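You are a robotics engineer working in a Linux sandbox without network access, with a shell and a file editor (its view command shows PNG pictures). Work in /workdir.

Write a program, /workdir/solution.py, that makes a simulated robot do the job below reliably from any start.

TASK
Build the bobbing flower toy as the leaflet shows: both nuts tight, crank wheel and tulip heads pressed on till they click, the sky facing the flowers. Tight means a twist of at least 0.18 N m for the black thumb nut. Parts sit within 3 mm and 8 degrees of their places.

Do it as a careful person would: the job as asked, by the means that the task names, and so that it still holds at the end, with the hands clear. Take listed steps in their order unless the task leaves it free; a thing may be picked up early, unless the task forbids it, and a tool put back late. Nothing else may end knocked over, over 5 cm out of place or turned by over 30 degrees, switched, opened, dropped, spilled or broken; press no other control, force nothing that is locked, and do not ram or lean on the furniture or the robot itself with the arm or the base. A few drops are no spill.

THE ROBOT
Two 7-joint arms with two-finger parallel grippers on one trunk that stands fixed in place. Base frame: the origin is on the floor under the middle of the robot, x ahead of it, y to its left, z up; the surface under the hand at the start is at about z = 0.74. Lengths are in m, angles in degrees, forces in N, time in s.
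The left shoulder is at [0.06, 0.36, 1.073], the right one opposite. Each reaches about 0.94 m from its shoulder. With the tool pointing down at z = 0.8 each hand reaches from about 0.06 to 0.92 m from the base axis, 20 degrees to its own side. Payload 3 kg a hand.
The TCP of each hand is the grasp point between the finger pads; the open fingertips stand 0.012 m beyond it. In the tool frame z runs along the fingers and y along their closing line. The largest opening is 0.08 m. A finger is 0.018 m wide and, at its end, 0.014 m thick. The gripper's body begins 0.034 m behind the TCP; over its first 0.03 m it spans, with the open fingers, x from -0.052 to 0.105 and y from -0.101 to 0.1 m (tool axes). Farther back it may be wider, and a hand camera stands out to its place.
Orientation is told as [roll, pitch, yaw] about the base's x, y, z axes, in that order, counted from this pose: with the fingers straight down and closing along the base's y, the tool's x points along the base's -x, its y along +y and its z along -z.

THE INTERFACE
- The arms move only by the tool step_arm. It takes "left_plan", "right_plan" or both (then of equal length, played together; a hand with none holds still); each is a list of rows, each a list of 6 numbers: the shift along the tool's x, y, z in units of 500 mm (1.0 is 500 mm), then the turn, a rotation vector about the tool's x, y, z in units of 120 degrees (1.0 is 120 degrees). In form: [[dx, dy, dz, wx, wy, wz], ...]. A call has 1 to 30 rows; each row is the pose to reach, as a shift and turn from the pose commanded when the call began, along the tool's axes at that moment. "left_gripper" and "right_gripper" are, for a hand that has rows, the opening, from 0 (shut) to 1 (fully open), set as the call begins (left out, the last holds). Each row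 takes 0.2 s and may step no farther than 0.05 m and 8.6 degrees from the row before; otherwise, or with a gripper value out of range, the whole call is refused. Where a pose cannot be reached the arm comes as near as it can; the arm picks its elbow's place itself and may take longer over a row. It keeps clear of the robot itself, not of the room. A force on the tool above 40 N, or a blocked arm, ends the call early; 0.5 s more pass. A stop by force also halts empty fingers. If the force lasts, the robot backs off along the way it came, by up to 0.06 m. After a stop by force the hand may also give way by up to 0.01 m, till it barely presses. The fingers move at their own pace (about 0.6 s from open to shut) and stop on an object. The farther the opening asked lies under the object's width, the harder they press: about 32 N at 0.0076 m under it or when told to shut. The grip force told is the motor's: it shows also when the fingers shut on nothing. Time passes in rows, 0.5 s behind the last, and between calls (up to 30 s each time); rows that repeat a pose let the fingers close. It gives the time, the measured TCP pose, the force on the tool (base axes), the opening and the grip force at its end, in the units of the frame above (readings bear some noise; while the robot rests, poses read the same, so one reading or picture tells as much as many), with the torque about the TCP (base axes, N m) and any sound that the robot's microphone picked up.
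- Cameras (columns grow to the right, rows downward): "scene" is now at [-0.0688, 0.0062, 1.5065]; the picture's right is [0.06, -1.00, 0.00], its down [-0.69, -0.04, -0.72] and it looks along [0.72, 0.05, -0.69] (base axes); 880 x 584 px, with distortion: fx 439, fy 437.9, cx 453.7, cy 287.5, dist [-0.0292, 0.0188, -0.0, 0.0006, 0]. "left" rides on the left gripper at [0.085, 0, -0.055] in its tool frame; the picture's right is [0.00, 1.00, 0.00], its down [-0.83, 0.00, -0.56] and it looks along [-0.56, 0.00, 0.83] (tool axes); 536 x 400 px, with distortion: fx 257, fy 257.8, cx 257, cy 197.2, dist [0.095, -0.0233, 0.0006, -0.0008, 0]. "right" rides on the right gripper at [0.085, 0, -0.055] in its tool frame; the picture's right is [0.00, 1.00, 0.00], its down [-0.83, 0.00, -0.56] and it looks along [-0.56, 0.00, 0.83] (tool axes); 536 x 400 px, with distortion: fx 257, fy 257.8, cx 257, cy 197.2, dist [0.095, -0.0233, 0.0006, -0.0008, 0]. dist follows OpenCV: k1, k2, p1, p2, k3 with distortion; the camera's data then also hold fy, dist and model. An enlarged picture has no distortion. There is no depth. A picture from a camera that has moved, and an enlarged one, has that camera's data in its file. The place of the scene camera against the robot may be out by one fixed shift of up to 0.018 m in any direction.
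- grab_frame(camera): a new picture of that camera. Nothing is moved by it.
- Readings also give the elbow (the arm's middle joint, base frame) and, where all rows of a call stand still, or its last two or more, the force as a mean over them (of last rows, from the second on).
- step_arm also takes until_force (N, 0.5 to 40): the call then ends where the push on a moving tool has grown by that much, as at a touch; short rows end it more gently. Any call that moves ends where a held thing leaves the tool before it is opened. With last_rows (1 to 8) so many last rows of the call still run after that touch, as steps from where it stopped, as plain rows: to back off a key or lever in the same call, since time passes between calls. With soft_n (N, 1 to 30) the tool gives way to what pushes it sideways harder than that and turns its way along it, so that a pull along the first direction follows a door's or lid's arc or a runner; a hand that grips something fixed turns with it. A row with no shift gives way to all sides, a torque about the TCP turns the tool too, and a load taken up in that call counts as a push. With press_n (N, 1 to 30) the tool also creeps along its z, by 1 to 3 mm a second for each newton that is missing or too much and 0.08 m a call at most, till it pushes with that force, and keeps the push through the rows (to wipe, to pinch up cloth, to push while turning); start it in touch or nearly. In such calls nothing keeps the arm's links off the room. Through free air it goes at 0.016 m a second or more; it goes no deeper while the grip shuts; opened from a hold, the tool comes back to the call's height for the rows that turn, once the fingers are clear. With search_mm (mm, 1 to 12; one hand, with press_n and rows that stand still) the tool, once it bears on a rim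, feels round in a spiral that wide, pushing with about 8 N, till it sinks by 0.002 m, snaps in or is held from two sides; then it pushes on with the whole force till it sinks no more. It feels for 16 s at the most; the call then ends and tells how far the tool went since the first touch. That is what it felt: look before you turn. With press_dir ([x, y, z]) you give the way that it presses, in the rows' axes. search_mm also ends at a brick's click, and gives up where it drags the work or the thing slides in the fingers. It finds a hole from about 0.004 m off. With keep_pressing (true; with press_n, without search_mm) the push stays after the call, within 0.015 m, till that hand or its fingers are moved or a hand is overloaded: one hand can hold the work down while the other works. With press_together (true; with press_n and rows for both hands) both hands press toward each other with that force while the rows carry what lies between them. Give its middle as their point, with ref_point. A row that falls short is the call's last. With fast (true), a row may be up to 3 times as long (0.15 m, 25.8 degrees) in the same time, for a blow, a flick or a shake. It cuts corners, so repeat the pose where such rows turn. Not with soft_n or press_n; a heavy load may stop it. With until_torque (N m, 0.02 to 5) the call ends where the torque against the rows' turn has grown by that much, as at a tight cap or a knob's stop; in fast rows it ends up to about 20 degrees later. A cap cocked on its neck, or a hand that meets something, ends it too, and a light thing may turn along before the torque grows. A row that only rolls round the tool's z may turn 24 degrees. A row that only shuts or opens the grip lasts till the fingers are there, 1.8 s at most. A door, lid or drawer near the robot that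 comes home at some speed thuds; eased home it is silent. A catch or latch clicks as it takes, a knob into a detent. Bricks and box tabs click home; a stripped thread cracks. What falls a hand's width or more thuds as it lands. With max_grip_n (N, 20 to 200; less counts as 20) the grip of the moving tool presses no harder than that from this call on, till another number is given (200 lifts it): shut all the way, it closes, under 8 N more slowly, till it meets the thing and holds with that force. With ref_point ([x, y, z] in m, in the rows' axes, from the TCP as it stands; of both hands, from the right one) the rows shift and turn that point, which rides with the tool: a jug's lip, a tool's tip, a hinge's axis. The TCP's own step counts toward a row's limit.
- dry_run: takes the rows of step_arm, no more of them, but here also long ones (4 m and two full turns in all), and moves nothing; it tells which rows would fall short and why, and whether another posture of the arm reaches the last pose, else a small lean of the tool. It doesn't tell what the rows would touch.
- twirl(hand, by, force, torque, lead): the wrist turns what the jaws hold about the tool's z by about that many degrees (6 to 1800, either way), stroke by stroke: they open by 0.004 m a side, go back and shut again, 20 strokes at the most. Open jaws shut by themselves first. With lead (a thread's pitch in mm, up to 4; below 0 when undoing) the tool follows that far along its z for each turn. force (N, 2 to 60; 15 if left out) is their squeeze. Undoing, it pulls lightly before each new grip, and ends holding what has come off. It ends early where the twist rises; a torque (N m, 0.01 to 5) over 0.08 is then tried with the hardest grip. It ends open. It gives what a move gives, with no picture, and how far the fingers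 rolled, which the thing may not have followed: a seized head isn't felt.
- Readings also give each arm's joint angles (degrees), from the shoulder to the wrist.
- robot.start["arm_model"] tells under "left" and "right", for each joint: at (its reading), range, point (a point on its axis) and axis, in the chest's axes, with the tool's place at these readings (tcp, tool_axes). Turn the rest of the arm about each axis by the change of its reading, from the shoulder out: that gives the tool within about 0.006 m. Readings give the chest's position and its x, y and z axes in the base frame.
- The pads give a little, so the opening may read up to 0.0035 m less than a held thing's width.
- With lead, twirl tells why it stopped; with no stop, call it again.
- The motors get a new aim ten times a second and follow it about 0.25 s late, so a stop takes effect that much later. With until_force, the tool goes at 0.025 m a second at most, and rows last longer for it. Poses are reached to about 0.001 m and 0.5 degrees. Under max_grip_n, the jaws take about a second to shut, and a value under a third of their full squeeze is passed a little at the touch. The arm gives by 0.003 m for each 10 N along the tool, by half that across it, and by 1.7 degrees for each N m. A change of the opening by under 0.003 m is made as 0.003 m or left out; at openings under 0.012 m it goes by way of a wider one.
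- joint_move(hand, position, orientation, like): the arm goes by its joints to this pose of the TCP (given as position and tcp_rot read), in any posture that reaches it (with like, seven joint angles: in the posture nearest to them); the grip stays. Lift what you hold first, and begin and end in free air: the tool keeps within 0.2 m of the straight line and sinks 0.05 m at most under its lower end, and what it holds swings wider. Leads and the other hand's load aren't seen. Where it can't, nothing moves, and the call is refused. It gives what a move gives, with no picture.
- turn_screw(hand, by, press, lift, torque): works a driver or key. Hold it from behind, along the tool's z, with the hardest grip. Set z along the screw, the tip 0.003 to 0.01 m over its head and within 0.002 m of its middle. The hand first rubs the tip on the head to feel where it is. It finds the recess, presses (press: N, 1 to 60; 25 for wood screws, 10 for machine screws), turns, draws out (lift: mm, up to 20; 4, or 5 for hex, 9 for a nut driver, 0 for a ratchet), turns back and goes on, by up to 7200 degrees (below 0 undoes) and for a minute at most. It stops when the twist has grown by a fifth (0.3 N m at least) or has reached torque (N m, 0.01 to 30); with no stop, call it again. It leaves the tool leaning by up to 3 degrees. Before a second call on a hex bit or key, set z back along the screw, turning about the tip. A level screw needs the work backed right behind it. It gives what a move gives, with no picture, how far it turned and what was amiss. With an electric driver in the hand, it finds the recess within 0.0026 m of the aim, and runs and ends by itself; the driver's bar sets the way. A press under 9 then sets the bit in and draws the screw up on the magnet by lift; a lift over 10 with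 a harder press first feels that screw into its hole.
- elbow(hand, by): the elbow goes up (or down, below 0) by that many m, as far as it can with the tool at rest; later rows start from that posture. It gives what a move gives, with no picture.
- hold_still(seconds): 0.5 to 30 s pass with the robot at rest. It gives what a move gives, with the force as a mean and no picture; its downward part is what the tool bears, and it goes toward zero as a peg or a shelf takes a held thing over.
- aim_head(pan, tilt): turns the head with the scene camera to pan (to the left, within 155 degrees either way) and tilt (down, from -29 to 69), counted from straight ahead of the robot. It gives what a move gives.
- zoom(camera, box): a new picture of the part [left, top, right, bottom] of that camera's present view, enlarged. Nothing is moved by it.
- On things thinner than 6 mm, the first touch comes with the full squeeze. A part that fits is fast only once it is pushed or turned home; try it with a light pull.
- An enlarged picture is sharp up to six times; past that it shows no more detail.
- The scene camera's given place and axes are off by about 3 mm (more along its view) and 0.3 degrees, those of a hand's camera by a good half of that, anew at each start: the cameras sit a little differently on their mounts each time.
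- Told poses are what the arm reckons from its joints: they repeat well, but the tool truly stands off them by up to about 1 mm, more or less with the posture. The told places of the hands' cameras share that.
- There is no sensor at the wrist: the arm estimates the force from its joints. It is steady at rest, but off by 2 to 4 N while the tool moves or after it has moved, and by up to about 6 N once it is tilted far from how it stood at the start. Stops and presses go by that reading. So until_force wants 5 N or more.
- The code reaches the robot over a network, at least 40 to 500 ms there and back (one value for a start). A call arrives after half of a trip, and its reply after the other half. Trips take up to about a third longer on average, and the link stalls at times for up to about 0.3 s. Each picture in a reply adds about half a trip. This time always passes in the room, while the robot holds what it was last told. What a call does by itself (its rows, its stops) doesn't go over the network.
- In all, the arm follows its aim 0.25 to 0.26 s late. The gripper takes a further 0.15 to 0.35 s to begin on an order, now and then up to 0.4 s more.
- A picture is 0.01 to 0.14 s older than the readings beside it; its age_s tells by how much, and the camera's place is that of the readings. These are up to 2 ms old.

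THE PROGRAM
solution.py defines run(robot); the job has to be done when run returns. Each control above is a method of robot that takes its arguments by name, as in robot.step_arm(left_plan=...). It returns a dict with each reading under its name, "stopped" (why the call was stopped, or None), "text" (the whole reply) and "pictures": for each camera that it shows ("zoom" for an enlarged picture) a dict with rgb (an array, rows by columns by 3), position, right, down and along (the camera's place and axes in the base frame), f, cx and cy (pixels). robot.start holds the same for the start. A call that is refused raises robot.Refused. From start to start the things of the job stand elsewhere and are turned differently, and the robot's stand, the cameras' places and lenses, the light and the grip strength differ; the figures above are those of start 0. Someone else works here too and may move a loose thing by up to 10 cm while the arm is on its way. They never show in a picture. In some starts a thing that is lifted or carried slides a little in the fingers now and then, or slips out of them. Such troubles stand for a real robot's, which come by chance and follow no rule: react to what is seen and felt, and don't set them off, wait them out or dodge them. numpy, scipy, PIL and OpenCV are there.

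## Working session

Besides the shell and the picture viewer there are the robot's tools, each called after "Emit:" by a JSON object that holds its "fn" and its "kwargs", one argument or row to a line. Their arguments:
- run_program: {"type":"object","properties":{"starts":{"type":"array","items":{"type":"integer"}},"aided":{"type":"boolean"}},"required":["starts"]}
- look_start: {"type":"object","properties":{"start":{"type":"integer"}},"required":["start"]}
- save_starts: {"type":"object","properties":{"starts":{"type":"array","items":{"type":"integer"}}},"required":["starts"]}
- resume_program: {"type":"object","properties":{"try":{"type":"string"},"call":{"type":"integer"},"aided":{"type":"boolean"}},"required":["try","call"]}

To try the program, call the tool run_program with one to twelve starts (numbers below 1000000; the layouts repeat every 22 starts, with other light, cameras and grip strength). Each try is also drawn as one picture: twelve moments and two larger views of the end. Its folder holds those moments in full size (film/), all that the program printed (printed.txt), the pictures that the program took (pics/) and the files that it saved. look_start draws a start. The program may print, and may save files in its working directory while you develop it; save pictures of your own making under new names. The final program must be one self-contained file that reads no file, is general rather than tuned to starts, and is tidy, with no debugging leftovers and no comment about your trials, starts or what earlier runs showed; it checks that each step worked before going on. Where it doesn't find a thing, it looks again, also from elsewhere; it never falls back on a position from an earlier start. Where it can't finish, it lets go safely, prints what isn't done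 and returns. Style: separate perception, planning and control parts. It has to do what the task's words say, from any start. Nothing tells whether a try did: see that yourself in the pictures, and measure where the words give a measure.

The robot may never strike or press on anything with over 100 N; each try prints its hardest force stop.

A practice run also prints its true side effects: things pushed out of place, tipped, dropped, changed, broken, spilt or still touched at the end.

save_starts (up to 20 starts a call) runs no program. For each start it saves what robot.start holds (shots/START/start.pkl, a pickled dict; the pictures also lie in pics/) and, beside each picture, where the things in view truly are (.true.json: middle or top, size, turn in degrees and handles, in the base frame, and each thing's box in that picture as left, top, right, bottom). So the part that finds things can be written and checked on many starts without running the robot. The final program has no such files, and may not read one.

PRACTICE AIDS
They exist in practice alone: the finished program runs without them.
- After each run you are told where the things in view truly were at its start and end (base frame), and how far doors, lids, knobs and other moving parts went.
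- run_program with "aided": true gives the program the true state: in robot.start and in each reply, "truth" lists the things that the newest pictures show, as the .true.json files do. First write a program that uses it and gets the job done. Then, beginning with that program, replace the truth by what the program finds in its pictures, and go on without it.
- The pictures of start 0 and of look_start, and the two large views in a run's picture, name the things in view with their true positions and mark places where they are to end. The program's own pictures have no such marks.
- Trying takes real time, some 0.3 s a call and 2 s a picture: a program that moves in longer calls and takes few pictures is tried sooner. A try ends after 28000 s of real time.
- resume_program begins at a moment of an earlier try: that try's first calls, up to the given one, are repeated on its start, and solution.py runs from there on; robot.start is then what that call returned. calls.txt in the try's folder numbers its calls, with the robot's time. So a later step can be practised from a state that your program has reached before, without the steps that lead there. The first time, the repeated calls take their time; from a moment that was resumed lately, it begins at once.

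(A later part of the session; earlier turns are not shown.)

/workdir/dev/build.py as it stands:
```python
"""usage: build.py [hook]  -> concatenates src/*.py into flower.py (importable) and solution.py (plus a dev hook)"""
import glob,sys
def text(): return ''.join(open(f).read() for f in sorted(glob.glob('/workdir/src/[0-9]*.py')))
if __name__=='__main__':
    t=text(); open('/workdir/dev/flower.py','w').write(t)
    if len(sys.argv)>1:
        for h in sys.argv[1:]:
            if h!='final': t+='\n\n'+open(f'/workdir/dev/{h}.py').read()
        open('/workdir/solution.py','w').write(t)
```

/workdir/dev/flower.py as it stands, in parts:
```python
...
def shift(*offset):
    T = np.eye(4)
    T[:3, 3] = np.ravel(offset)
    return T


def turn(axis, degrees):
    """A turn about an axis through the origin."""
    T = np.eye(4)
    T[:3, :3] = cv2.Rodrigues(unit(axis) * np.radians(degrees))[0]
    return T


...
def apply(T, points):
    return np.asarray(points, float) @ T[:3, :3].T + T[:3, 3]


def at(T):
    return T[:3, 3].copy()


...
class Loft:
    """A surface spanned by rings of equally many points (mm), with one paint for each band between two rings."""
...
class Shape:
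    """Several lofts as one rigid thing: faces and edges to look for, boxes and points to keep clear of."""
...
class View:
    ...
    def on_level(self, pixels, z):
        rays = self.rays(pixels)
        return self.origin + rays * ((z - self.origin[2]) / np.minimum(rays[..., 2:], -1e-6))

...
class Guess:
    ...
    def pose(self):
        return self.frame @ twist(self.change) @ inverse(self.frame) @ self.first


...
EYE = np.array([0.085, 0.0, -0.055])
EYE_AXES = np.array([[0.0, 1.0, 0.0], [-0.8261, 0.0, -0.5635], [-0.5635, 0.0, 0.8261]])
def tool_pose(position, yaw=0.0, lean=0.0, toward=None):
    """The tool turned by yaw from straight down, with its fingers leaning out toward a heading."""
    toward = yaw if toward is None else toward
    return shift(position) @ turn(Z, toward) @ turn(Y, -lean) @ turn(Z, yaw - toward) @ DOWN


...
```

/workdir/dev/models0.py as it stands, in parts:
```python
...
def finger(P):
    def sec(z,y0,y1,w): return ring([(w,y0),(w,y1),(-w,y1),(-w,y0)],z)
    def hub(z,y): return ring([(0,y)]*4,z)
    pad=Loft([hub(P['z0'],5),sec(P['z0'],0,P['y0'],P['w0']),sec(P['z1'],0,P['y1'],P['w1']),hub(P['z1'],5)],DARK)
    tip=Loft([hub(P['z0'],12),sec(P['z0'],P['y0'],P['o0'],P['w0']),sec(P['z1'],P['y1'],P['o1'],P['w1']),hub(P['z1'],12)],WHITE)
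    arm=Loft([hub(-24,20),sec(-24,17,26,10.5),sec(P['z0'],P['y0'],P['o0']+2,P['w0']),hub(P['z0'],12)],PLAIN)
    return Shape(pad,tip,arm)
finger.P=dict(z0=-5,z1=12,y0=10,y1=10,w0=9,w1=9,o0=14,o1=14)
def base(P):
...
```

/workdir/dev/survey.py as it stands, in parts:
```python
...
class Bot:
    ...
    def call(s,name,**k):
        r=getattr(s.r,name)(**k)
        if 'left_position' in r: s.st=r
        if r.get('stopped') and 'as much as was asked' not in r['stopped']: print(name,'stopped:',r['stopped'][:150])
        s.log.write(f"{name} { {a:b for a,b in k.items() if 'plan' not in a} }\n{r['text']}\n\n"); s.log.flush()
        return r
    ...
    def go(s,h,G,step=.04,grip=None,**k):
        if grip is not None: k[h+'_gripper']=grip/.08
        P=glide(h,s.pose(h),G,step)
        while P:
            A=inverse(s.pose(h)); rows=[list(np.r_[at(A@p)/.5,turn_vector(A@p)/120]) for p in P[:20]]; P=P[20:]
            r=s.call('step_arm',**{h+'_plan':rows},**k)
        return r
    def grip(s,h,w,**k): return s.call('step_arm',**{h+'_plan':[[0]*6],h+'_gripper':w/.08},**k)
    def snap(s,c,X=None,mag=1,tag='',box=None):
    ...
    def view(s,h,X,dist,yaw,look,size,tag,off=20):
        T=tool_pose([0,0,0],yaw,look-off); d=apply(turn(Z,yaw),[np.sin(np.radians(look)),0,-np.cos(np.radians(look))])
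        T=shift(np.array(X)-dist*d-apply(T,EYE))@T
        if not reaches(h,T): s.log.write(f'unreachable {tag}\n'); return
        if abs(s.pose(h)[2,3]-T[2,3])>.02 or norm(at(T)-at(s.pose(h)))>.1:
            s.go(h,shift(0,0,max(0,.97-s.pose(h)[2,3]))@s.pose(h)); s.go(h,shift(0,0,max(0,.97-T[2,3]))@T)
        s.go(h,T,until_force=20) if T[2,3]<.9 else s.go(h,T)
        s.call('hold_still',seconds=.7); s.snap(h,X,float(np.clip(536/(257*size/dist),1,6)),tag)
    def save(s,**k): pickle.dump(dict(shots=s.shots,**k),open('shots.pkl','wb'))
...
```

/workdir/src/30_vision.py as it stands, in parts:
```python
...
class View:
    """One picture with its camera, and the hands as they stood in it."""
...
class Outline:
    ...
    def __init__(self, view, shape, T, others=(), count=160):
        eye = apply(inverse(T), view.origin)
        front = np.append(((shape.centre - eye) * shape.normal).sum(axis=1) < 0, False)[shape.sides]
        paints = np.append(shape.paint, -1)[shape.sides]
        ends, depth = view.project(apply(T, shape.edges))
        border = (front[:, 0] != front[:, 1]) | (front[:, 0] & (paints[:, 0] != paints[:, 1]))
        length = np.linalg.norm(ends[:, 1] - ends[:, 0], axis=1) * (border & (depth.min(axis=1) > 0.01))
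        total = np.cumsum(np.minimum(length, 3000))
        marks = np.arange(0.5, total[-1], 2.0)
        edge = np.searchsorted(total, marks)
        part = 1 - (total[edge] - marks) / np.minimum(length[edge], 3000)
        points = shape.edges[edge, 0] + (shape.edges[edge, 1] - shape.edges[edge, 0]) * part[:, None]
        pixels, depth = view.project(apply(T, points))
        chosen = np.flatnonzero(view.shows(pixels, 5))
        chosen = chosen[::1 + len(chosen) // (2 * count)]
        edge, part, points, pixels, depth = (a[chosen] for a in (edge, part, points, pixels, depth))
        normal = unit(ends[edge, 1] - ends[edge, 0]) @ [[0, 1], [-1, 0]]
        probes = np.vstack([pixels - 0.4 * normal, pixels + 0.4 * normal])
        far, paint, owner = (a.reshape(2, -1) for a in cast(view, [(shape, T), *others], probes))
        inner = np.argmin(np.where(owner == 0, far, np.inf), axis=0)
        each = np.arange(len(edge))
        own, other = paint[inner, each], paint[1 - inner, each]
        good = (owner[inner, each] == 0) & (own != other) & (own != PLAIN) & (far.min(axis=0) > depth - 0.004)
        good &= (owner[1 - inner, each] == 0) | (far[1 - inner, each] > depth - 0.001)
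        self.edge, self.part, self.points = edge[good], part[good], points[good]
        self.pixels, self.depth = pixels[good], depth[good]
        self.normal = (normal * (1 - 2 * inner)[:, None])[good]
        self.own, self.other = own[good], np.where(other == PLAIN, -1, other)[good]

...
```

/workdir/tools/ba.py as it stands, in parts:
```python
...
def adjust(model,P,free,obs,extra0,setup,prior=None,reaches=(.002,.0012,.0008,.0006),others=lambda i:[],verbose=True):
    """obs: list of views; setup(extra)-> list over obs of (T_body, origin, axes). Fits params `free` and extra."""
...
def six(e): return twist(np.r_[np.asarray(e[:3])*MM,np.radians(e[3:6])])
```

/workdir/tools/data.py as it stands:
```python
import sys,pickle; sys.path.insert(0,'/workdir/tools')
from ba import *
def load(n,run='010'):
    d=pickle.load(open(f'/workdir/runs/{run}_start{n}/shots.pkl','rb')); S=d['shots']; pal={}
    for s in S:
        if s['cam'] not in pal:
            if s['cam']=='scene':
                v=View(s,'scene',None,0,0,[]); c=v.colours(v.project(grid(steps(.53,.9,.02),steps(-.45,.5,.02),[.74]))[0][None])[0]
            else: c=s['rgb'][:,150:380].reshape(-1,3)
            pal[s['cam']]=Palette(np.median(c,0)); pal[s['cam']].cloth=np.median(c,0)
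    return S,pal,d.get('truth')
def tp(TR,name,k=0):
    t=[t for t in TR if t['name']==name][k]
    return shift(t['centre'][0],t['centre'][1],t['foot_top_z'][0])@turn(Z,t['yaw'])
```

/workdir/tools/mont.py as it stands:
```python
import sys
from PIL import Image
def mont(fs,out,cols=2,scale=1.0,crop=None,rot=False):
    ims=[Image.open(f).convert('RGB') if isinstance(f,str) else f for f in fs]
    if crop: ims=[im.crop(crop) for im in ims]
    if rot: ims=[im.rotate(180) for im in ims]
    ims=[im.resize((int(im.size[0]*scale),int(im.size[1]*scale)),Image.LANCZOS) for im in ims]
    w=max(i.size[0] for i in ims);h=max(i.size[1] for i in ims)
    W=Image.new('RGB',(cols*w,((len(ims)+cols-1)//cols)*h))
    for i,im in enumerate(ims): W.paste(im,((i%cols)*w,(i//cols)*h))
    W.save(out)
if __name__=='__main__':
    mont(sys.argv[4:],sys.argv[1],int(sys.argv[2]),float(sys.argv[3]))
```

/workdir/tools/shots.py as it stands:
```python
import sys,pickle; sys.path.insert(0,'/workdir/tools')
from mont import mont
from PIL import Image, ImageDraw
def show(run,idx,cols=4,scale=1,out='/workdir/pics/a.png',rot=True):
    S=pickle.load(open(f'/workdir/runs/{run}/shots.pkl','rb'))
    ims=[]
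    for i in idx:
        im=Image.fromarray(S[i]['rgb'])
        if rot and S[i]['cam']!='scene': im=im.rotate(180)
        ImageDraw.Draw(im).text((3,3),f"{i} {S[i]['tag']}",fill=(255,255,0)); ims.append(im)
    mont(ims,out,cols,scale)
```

View /workdir/pics/a.png

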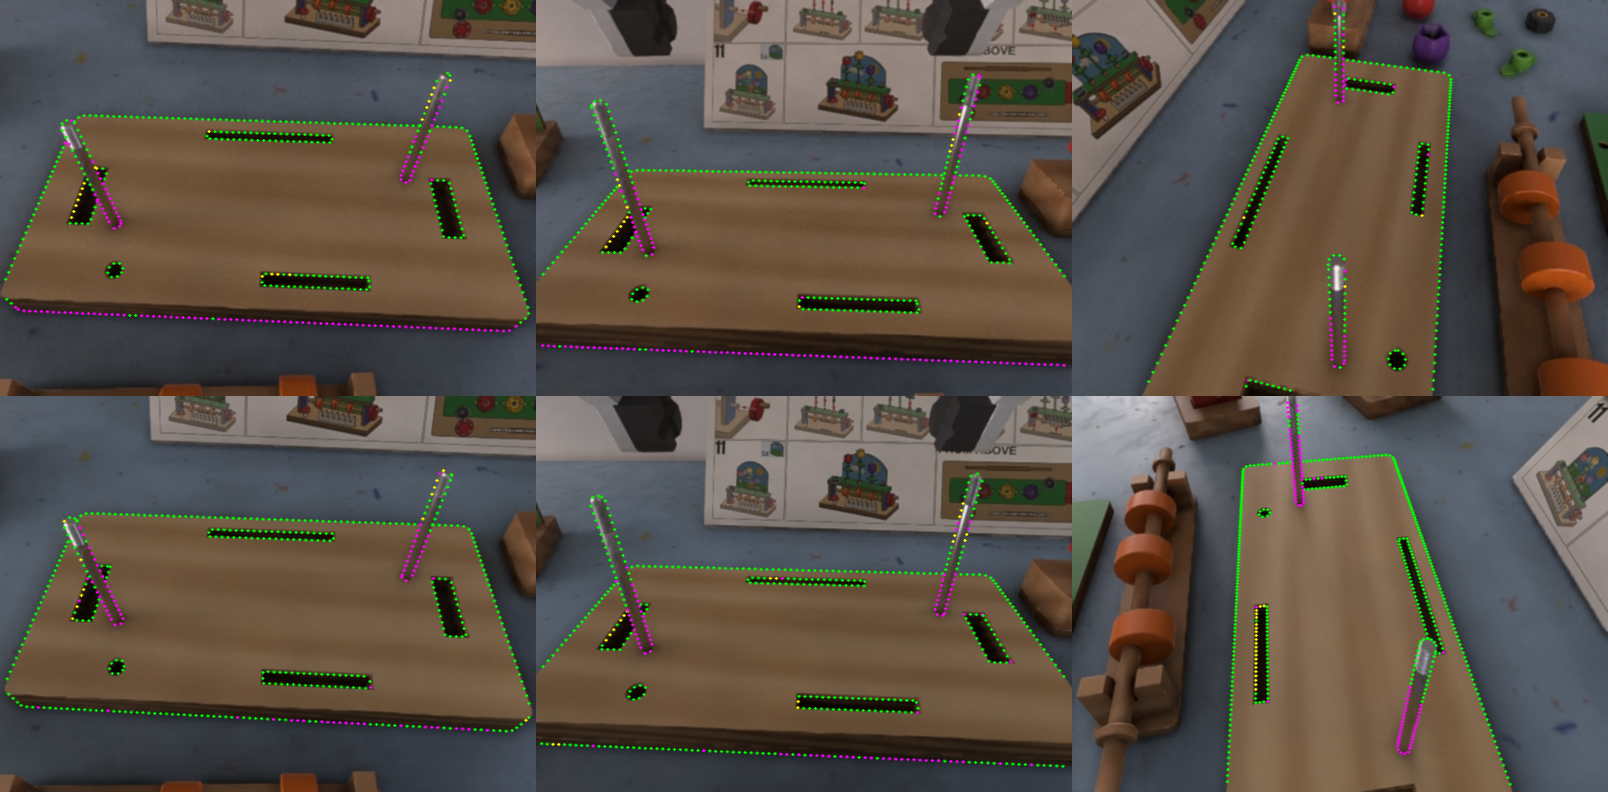

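```bash
cd /workdir && sed -i "s|    ims=\[\]|    S=S['shots'] if isinstance(S,dict) else S\n    ims=[]|" tools/shots.py && python -c "
import sys; sys.path.insert(0,'tools')
from shots import show
show('010_start8',[16,17,18,37,38,40,43,46,47,48,13,15],3,1,'pics/b.png')
"
python - <<'EOF'
import re
s=open('/workdir/src/30_vision.py').read()
s=s.replace("""        good &= (owner[1 - inner, each] == 0) | (far[1 - inner, each] > depth - 0.001)
""","""        good &= np.where(owner[1 - inner, each] == 0, other != PLAIN, far[1 - inner, each] > depth - 0.001)
""")
open('/workdir/src/30_vision.py','w').write(s)
s=open('/workdir/dev/models0.py').read()
s=s.replace("""    pad=Loft([hub(P['z0'],5),sec(P['z0'],0,P['y0'],P['w0']),sec(P['z1'],0,P['y1'],P['w1']),hub(P['z1'],5)],DARK)
""","""    pad=Loft([hub(P['z0'],5),sec(P['z0'],3,P['y0'],P['w0']),sec(P['z1'],3,P['y1'],P['w1']),hub(P['z1'],5)],DARK)
    face=Loft([hub(P['z0'],1),sec(P['z0'],-.3,3,P['w0']),sec(P['z1'],-.3,3,P['w1']),hub(P['z1'],1)],PLAIN)
""").replace("return Shape(pad,tip,arm)","return Shape(pad,face,tip,arm)").replace("sec(P['z0'],P['y0'],P['o0']+2,P['w0'])","sec(P['z0'],P['y0']-1,P['o0']+1,P['w0']+.3)").replace("finger.P=dict(z0=-5,z1=12,y0=10,y1=10,w0=9,w1=9,o0=14,o1=14)","finger.P=dict(z0=-3.1,z1=12,y0=9.6,y1=9.4,w0=8.5,w1=9,o0=14.7,o1=14.2)")
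open('/workdir/dev/models0.py','w').write(s)
EOF
python dev/build.py; cat > /tmp/t3.py <<'EOF'
import sys; sys.path.insert(0,'/workdir/tools')
from data import *
import models0 as m, time
np.set_printoptions(suppress=True,linewidth=150,precision=2)
# joint BA per start/hand: fingers + base; finger params free per start to see their agreement
def model(P): return m.finger(P)
out=[];BP=[]
for n in (1,4,5,8,9,10):
    S,pal,TR=load(n)
    for h in('left','right'):
        sh=[s for s in S if s['cam']==h and s['tag']=='base']
        T0=tp(TR,'crank toy base')
        obs=[View(s,h,pal[h],np.zeros(3),.002,[]) for s in sh]
        def cam(K,e):
            D=six(e); return apply(K,EYE+at(D)),EYE_AXES@D[:3,:3].T@K[:3,:3].T
        setup=lambda e:[(T0@six([e[0],e[1],e[2],0,0,e[3]]),*cam(s['tools'][h],e[4:])) for s in sh]
        pr=lambda e:e/[5,5,1,2,3,3,3,.3,.3,.3]
        P,e=adjust(m.base,m.base.P,[],obs,np.zeros(10),setup,prior=pr,reaches=(.005,.003,.002),verbose=False)
        P,e=adjust(m.base,m.base.P,['W','r','c','sw','sl','su','fl','fw','fu','fv','kl','kw','kv','hr','hu','hv'],obs,e,setup,prior=pr,reaches=(.0015,.001),verbose=False); BP.append(P)
        sf=[s for s in S if s['cam']==h and s['tag']=='fingers' for k in(0,1)]
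        fo=[View(s,h,pal[h],np.zeros(3),.002,[]) for s in sf]
        fs=lambda f:[(s['tools'][h]@turn(Z,180*(i%2))@shift(0,s['openings'][h]/2,0),*cam(s['tools'][h],np.r_[f,e[7:]])) for i,s in enumerate(sf)]
        P,f=adjust(m.finger,m.finger.P,[],fo,e[4:7],fs,reaches=(.003,.002,.001),verbose=False)
        P,f=adjust(m.finger,m.finger.P,['z0','y0','y1','o0','o1','w0'],fo,f,fs,reaches=(.001,.0006))
        print(n,h,e[:4],e[4:7],'fingers-base',f-e[4:7]); out.append(np.r_[f-e[4:7],f])
print(np.mean(out,0),np.std(out,0))
print({k:(round(np.mean([p[k] for p in BP]),2),round(np.std([p[k] for p in BP]),2)) for k in BP[0]})
EOF
time python /tmp/t3.py | sed 's/np.float64//g'
```

```text
n 366 median |r| 0.37 {'z0': -3.0, 'y0': 9.55, 'y1': 9.45, 'o0': 14.52, 'o1': 14.25, 'w0': 8.9}
1 left [ 0.34 -0.3  -0.07  0.24] [1.19 1.64 0.27] fingers-base [ 0.25 -0.17  2.2 ]
n 320 median |r| 0.24 {'z0': -2.92, 'y0': 9.54, 'y1': 9.67, 'o0': 14.56, 'o1': 14.47, 'w0': 9.32}
1 right [0.16 0.96 1.57 0.35] [-0.2   0.46 -0.06] fingers-base [1.54 0.13 2.49]
n 335 median |r| 0.6 {'z0': -2.73, 'y0': 9.32, 'y1': 9.36, 'o0': 14.3, 'o1': 14.27, 'w0': 9.19}
4 left [ 0.41 -0.38  0.73  0.11] [ 2.02 -0.29 -3.27] fingers-base [ 0.29 -0.15  3.54]
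n 312 median |r| 0.22 {'z0': -2.77, 'y0': 9.32, 'y1': 9.4, 'o0': 14.36, 'o1': 14.21, 'w0': 9.22}
4 right [-0.64 -0.26  0.54  0.44] [ 1.71 -0.11 -2.55] fingers-base [ 0.67 -0.29  3.24]
n 312 median |r| 0.25 {'z0': -2.53, 'y0': 9.17, 'y1': 9.31, 'o0': 14.2, 'o1': 14.33, 'w0': 9.51}
5 left [ 0.21 -0.43 -0.82  0.06] [-3.13  2.92  0.22] fingers-base [ 0.47 -0.18  2.7 ]
n 330 median |r| 0.24 {'z0': -2.84, 'y0': 9.34, 'y1': 9.42, 'o0': 14.35, 'o1': 14.24, 'w0': 9.21}
5 right [0.43 0.02 1.52 0.18] [ 0.06  0.66 -1.03] fingers-base [1.03 0.28 4.21]
n 351 median |r| 0.38 {'z0': -2.78, 'y0': 9.34, 'y1': 9.27, 'o0': 14.3, 'o1': 14.16, 'w0': 9.07}
8 left [ 0.29  0.6   0.19 -0.25] [0.88 0.41 0.4 ] fingers-base [-0.19 -0.16  1.64]
n 315 median |r| 0.24 {'z0': -2.96, 'y0': 9.56, 'y1': 9.64, 'o0': 14.65, 'o1': 14.43, 'w0': 9.2}
8 right [ 0.14  0.64 -0.68 -0.44] [-0.46  0.65  3.36] fingers-base [ 0.58 -0.32  1.07]
n 343 median |r| 0.46 {'z0': -2.81, 'y0': 9.35, 'y1': 9.24, 'o0': 14.27, 'o1': 14.17, 'w0': 8.86}
9 left [-1.54 -0.49 -1.31  0.4 ] [-0.96 -1.62  1.9 ] fingers-base [-0.46  0.27  1.68]
n 320 median |r| 0.22 {'z0': -2.83, 'y0': 9.35, 'y1': 9.43, 'o0': 14.37, 'o1': 14.17, 'w0': 9.22}
9 right [-0.56 -0.2   0.88  0.11] [-0.38  0.61  0.21] fingers-base [ 1.09 -0.08  3.36]
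n 369 median |r| 0.35 {'z0': -2.95, 'y0': 9.73, 'y1': 9.56, 'o0': 14.6, 'o1': 14.48, 'w0': 8.96}
10 left [-0.01  0.3   0.67  0.42] [ 0.9  -0.57 -4.68] fingers-base [0.65 0.1  3.04]
n 310 median |r| 0.23 {'z0': -2.98, 'y0': 9.65, 'y1': 9.7, 'o0': 14.91, 'o1': 14.54, 'w0': 9.14}
10 right [ 0.62  0.6  -0.11  0.4 ] [-0.71 -1.64 -0.46] fingers-base [0.94 0.46 1.71]
[ 0.57 -0.01  2.57  0.65  0.25  2.1 ] [0.53 0.24 0.9  1.4  1.09 1.63]
{'L': ((290.0), (0.0)), 'W': ((131.74), (0.07)), 'r': ((5.16), (0.19)), 'H': ((20.0), (0.0)), 'c': ((0.84), (0.15)), 'sw': ((12.35), (0.16)), 'sl': ((40.79), (0.13)), 'su': ((115.2), (0.11)), 'tu': ((92.0), (0.0)), 'tv': ((20.0), (0.0)), 'st': ((117.0), (0.0)), 'fl': ((60.9), (0.43)), 'fw': ((6.77), (0.19)), 'fu': ((29.73), (0.16)), 'fv': ((-50.3), (0.08)), 'kl': ((90.97), (0.34)), 'kw': ((6.57), (0.38)), 'kv': ((51.97), (0.24)), 'hr': ((4.14), (0.09)), 'hu': ((-85.26), (0.2)), 'hv': ((-48.24), (0.11))}Traceback (most recent call last):
  File "<string>", line 4, in <module>
    show('010_start8',[16,17,18,37,38,40,43,46,47,48,13,15],3,1,'pics/b.png')
    ~~~~^^^^^^^^^^^^^^^^^^^^^^^^^^^^^^^^^^^^^^^^^^^^^^^^^^^^^^^^^^^^^^^^^^^^^
  File "/workdir/tools/shots.py", line 9, in show
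    im=Image.fromarray(S[i]['rgb'])
                       ~^^^
IndexError: list index out of range

real	0m25.272s
user	0m41.880s
sys	0m0.469s
```

View /workdir/pics/b.png

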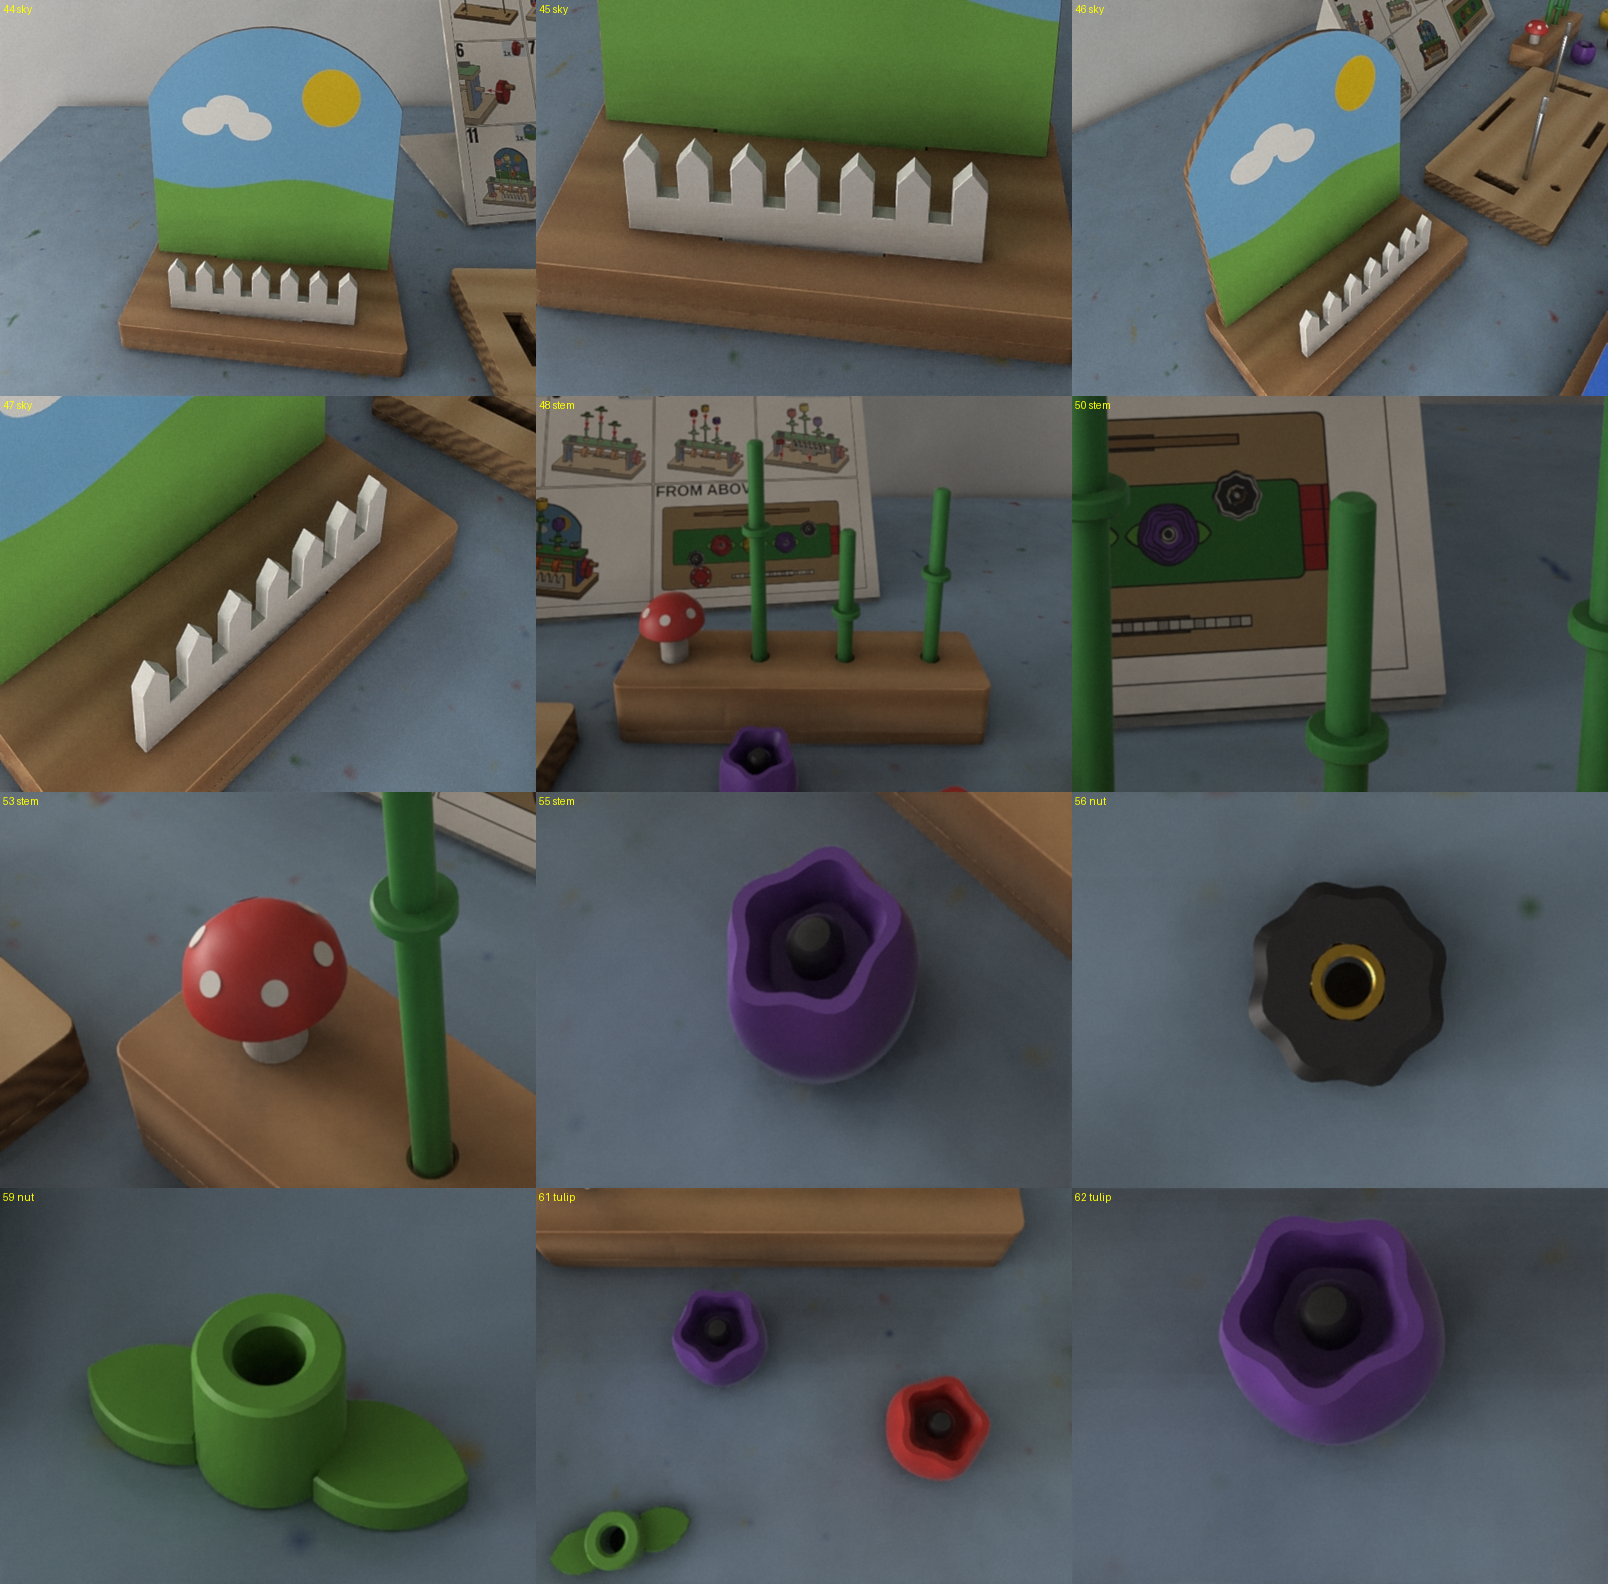

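```bash
cd /workdir && cat > dev/s2.py <<'EOF'
def run(robot):
    b=Bot(robot)
    P={'left':tool_pose([.45,.55,1.0]),'right':tool_pose([.45,-.55,1.0])}
    for h in P: b.go(h,P[h])
    for h,sg in(('left',1),('right',-1)):
        b.go(h,tool_pose([.58,.5*sg,.88])); b.call('hold_still',seconds=.7); b.snap(h,apply(b.pose(h),[0,0,.004]),1.6,'fingers'); b.go(h,P[h])
    def showit(h,tag,size,dz,yaws,hy=0):
        o='left' if h=='right' else 'right'; sg=1 if o=='left' else -1
        C=np.array([.62,-.06*sg,1.0])
        for y in yaws:
            b.go(h,tool_pose(C,y,hy))
            for look in(90,120):
                b.view(o,C+[0,0,dz],.24,-70*sg,look,size,tag,off=40)
            b.snap(h,C+[0,0,dz],3,tag)
        b.go(o,P[o])
    def job(h,tag,G,w,size,dz,yaws,hy=0):
        up=shift(0,0,.12)@G
        b.go(h,shift(0,0,1.0-G[2,3])@G,grip=w); b.go(h,up); b.go(h,G,until_force=15); b.grip(h,0); print(tag,b.st[h+'_opening'])
        b.call('hold_still',seconds=.7); b.snap(h,at(G),3,tag)
        b.go(h,shift(0,0,1.0-G[2,3])@G); showit(h,tag,size,dz,yaws,hy)
        b.go(h,shift(0,0,1.0-G[2,3])@G); b.go(h,up); b.go(h,shift(0,0,.001)@G,until_force=10); b.grip(h,w); b.go(h,shift(0,0,1.0-G[2,3])@G); b.go(h,P[h])
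    job('right','nut',tool_pose([.627,-.156,.756]),.045,.07,-.005,[-20,60])
    job('right','tulip',tool_pose([TX,TY,.765]),.05,.08,-.008,[-20,60])
    job('right','toadstool',tool_pose([.867,-.118,.796],0,35),.046,.11,-.012,[-20],35)
    job('left','crank',tool_pose([CX,CY,.778],-95),.065,.11,-.005,[20,-150])
    b.save()
EOF
python - <<'EOF'
import sys; sys.path.insert(0,'/workdir/tools')
from ba import *
import pickle
S=pickle.load(open('/workdir/runs/005_start0/shots.pkl','rb'))
v=View(S[62],'r',None,0,0,[]); t=v.on_level(np.array([536-(1328-1072),400-(1310-1188)]),.766); print(t)
v=View(S[38],'r',None,0,0,[]); c=v.on_level(np.array([536-(1465-1072),400-(1010-792)]),.79); print(c)
s=open('/workdir/dev/s2.py').read().replace('TX,TY',f'{t[0]:.4f},{t[1]:.4f}').replace('CX,CY',f'{c[0]:.4f},{c[1]:.4f}'); open('/workdir/dev/s2.py','w').write(s)
EOF
python dev/build.py survey s2
```

```text
[ 0.80906147 -0.16774071  0.766     ]
[0.62515865 0.24403992 0.79      ]
```

Emit:
{"fn": "run_program", "kwargs": {
  "starts": [0],
  "aided": true
}}

```text
start 0: the program ran to its end; ended at 280 s after 154 calls; force stops 0; side effects: none; picture: runs/011_start0/film.png
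truly, at the start (base frame, m): crank toy base middle [0.785, 0.074, 0.798], turned -91.0 degrees; blue side wall middle [0.634, 0.351, 0.791], turned -95.0 degrees; blue side wall middle [0.628, 0.293, 0.791], turned -95.0 degrees; camshaft middle [0.658, 0.033, 0.773], turned 99.0 degrees; green deck middle [0.579, 0.025, 0.753], turned -91.0 degrees; medium green stem middle [0.867, -0.256, 0.809], turned -90.0 degrees; leaf pair middle [0.739, -0.136, 0.747], turned -75.0 degrees; long green stem middle [0.867, -0.164, 0.821], turned -90.0 degrees; leaf pair middle [0.551, -0.146, 0.747], turned -109.0 degrees; short green stem middle [0.867, -0.21, 0.798], turned -90.0 degrees; leaf pair middle [0.624, -0.319, 0.747], turned -56.0 degrees; red toadstool middle [0.867, -0.118, 0.784], turned -90.0 degrees; white fence middle [0.805, 0.37, 0.775], turned -97.0 degrees; sky board middle [0.867, 0.363, 0.852], turned -97.0 degrees; black thumb nut middle [0.627, -0.156, 0.748], turned -71.0 degrees; black thumb nut middle [0.619, -0.235, 0.748], turned -107.0 degrees
truly, at the end (base frame, m): crank toy base middle [0.785, 0.074, 0.798], turned -91.0 degrees; blue side wall middle [0.634, 0.351, 0.791], turned -95.0 degrees; blue side wall middle [0.629, 0.293, 0.791], turned -95.0 degrees; camshaft middle [0.658, 0.033, 0.773], turned 99.0 degrees; green deck middle [0.579, 0.025, 0.753], turned -91.0 degrees; medium green stem middle [0.867, -0.257, 0.809], turned -90.0 degrees; leaf pair middle [0.739, -0.136, 0.747], turned -75.0 degrees; long green stem middle [0.87, -0.167, 0.821], turned -91.0 degrees; leaf pair middle [0.551, -0.146, 0.747], turned -109.0 degrees; short green stem middle [0.867, -0.211, 0.798], turned -90.0 degrees; leaf pair middle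 [0.624, -0.319, 0.747], turned -56.0 degrees; red toadstool middle [0.867, -0.119, 0.784], turned -90.0 degrees; white fence middle [0.805, 0.37, 0.775], turned -97.0 degrees; sky board middle [0.867, 0.363, 0.852], turned -97.0 degrees; black thumb nut middle [0.627, -0.156, 0.748], turned -71.0 degrees; black thumb nut middle [0.619, -0.235, 0.748], turned -107.0 degrees
nut 0.0255
tulip 0.0
toadstool 0.0325
crank 0.0476
```

```bash
cd /workdir && rm -f pics/a.png && python -c "
import sys,pickle; sys.path.insert(0,'tools')
from shots import show
S=pickle.load(open('runs/011_start0/shots.pkl','rb'))['shots']
print([(i,s['tag'],s['cam'][0]) for i,s in enumerate(S)])
show('011_start0',list(range(2,len(S))),6,.55,'pics/a.png')
"; grep -n unreach runs/011_start0/log.txt
```

```text
[(0, 'fingers', 'l'), (1, 'fingers', 'r'), (2, 'nut', 'r'), (3, 'nut', 'l'), (4, 'nut', 'l'), (5, 'nut', 'r'), (6, 'nut', 'l'), (7, 'nut', 'l'), (8, 'nut', 'r'), (9, 'tulip', 'r'), (10, 'tulip', 'l'), (11, 'tulip', 'l'), (12, 'tulip', 'r'), (13, 'tulip', 'l'), (14, 'tulip', 'l'), (15, 'tulip', 'r'), (16, 'toadstool', 'r'), (17, 'toadstool', 'l'), (18, 'toadstool', 'l'), (19, 'toadstool', 'r'), (20, 'crank', 'l'), (21, 'crank', 'r'), (22, 'crank', 'r'), (23, 'crank', 'l'), (24, 'crank', 'r'), (25, 'crank', 'r'), (26, 'crank', 'l')]
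```

View /workdir/pics/a.png

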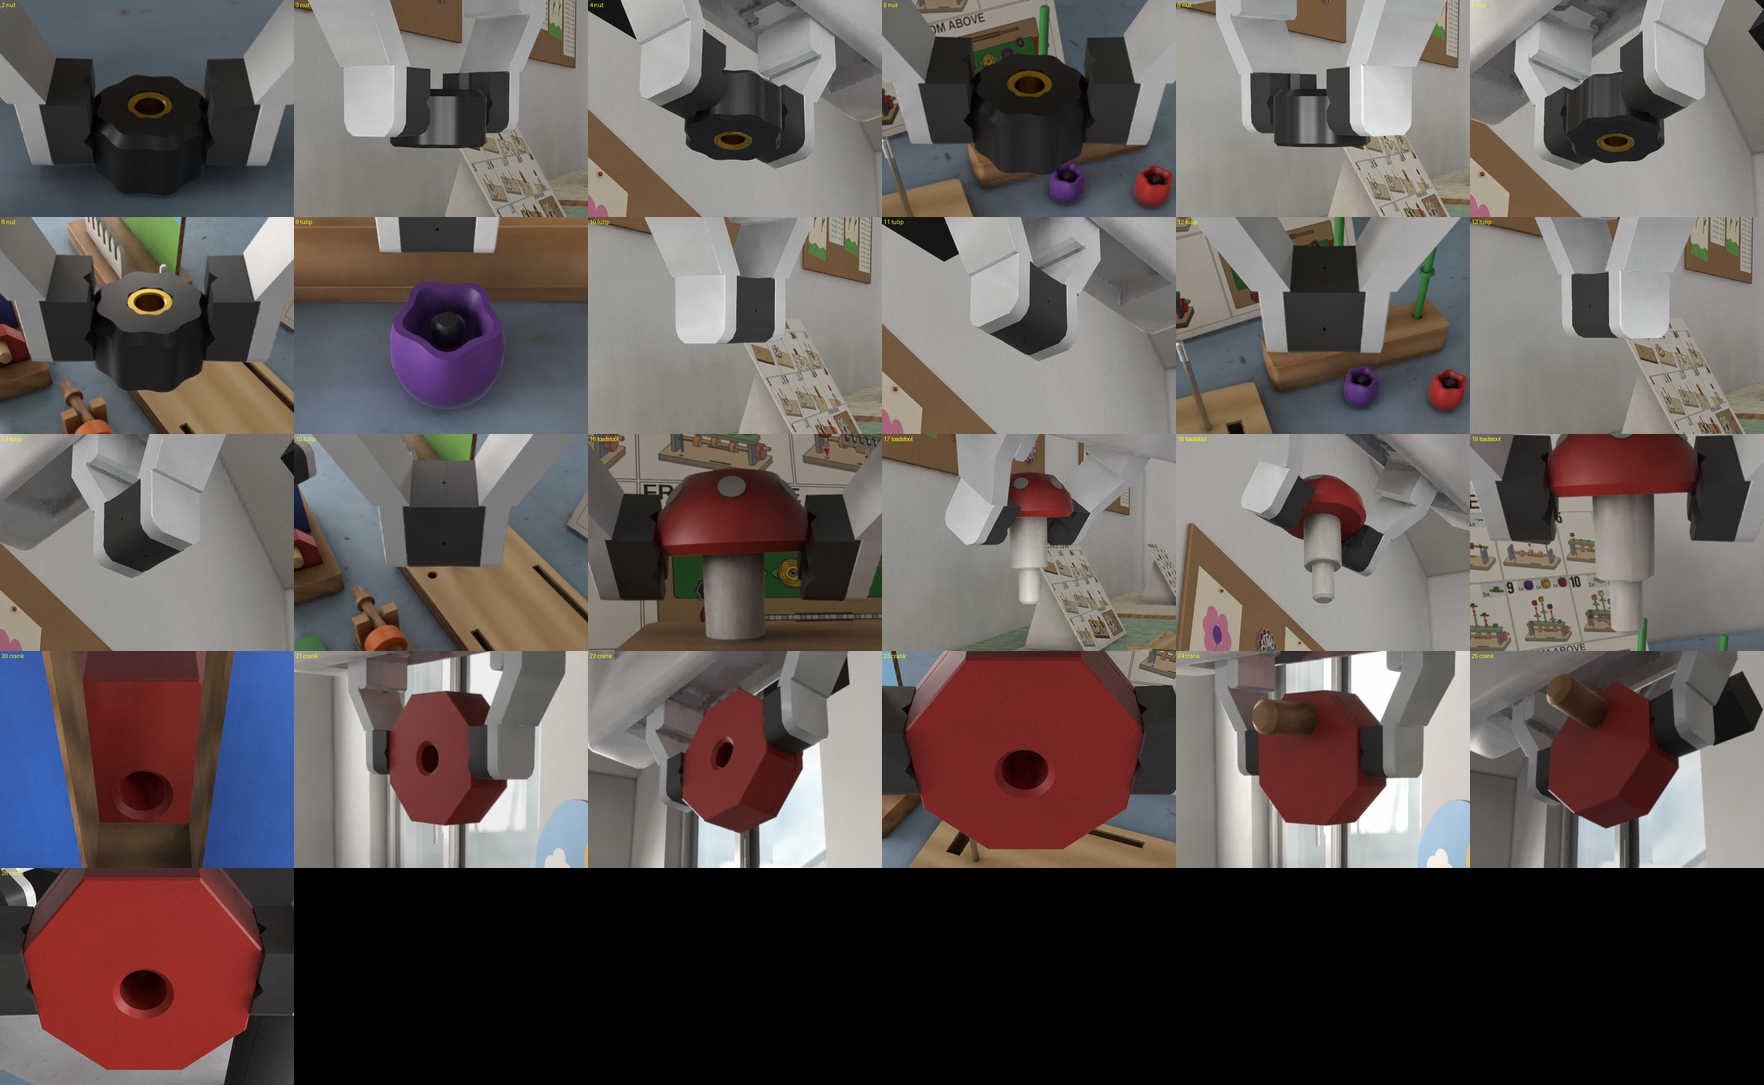

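```bash
cd /workdir && grep -n -B3 -A8 "as much as" runs/011_start0/log.txt | cut -c1-260 | head -60; python - <<'EOF'
import pickle
S=pickle.load(open('/workdir/runs/011_start0/shots.pkl','rb'))['shots']
print(S[9]['tools']['right'][:3,3])
EOF
```

```text
1030-chest position: [0.0, -0.0001, 1.0732]
1031-chest axes: [[1.0, 0.0, 0.0], [0.0, 1.0, 0.0], [0.0, 0.0, 1.0]]
1032-head pan, tilt: [3.7, 43.7]
1033:stopped in row 4 (right hand): the force on the tool changed by as much as was asked; the commanded pose now lies on the row's line, as far along as the tool got
1034-
1035-step_arm {'right_gripper': 0.0}
1036-time: 99.7
1037-left_position: [0.45, 0.5497, 1.0001]
1038-left_tcp_rot: [0.0, 0.3, -0.3]
1039-left_contact_force: [-0.9, 1.1, 1.0]
1040-left_mean force: [-1.01, 1.2, 0.94]
1041-left_moment: [-0.23, -0.14, -0.03]
--
1640-chest position: [-0.0001, -0.0001, 1.0732]
1641-chest axes: [[1.0, 0.0, 0.0001], [0.0, 1.0, 0.0], [-0.0001, 0.0, 1.0]]
1642-head pan, tilt: [3.7, 43.7]
1643:stopped in row 3 (right hand): the force on the tool changed by as much as was asked; the commanded pose now lies on the row's line, as far along as the tool got
1644-
1645-step_arm {'right_gripper': 0.625}
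1646-time: 148.1
1647-left_position: [0.449, 0.55, 0.9989]
1648-left_tcp_rot: [-0.1, -0.2, 0.0]
1649-left_contact_force: [-0.2, 0.8, -0.3]
1650-left_mean force: [-0.35, 0.8, -0.27]
1651-left_moment: [-0.2, -0.04, 0.03]
[ 0.8139 -0.1665  0.8034]
```

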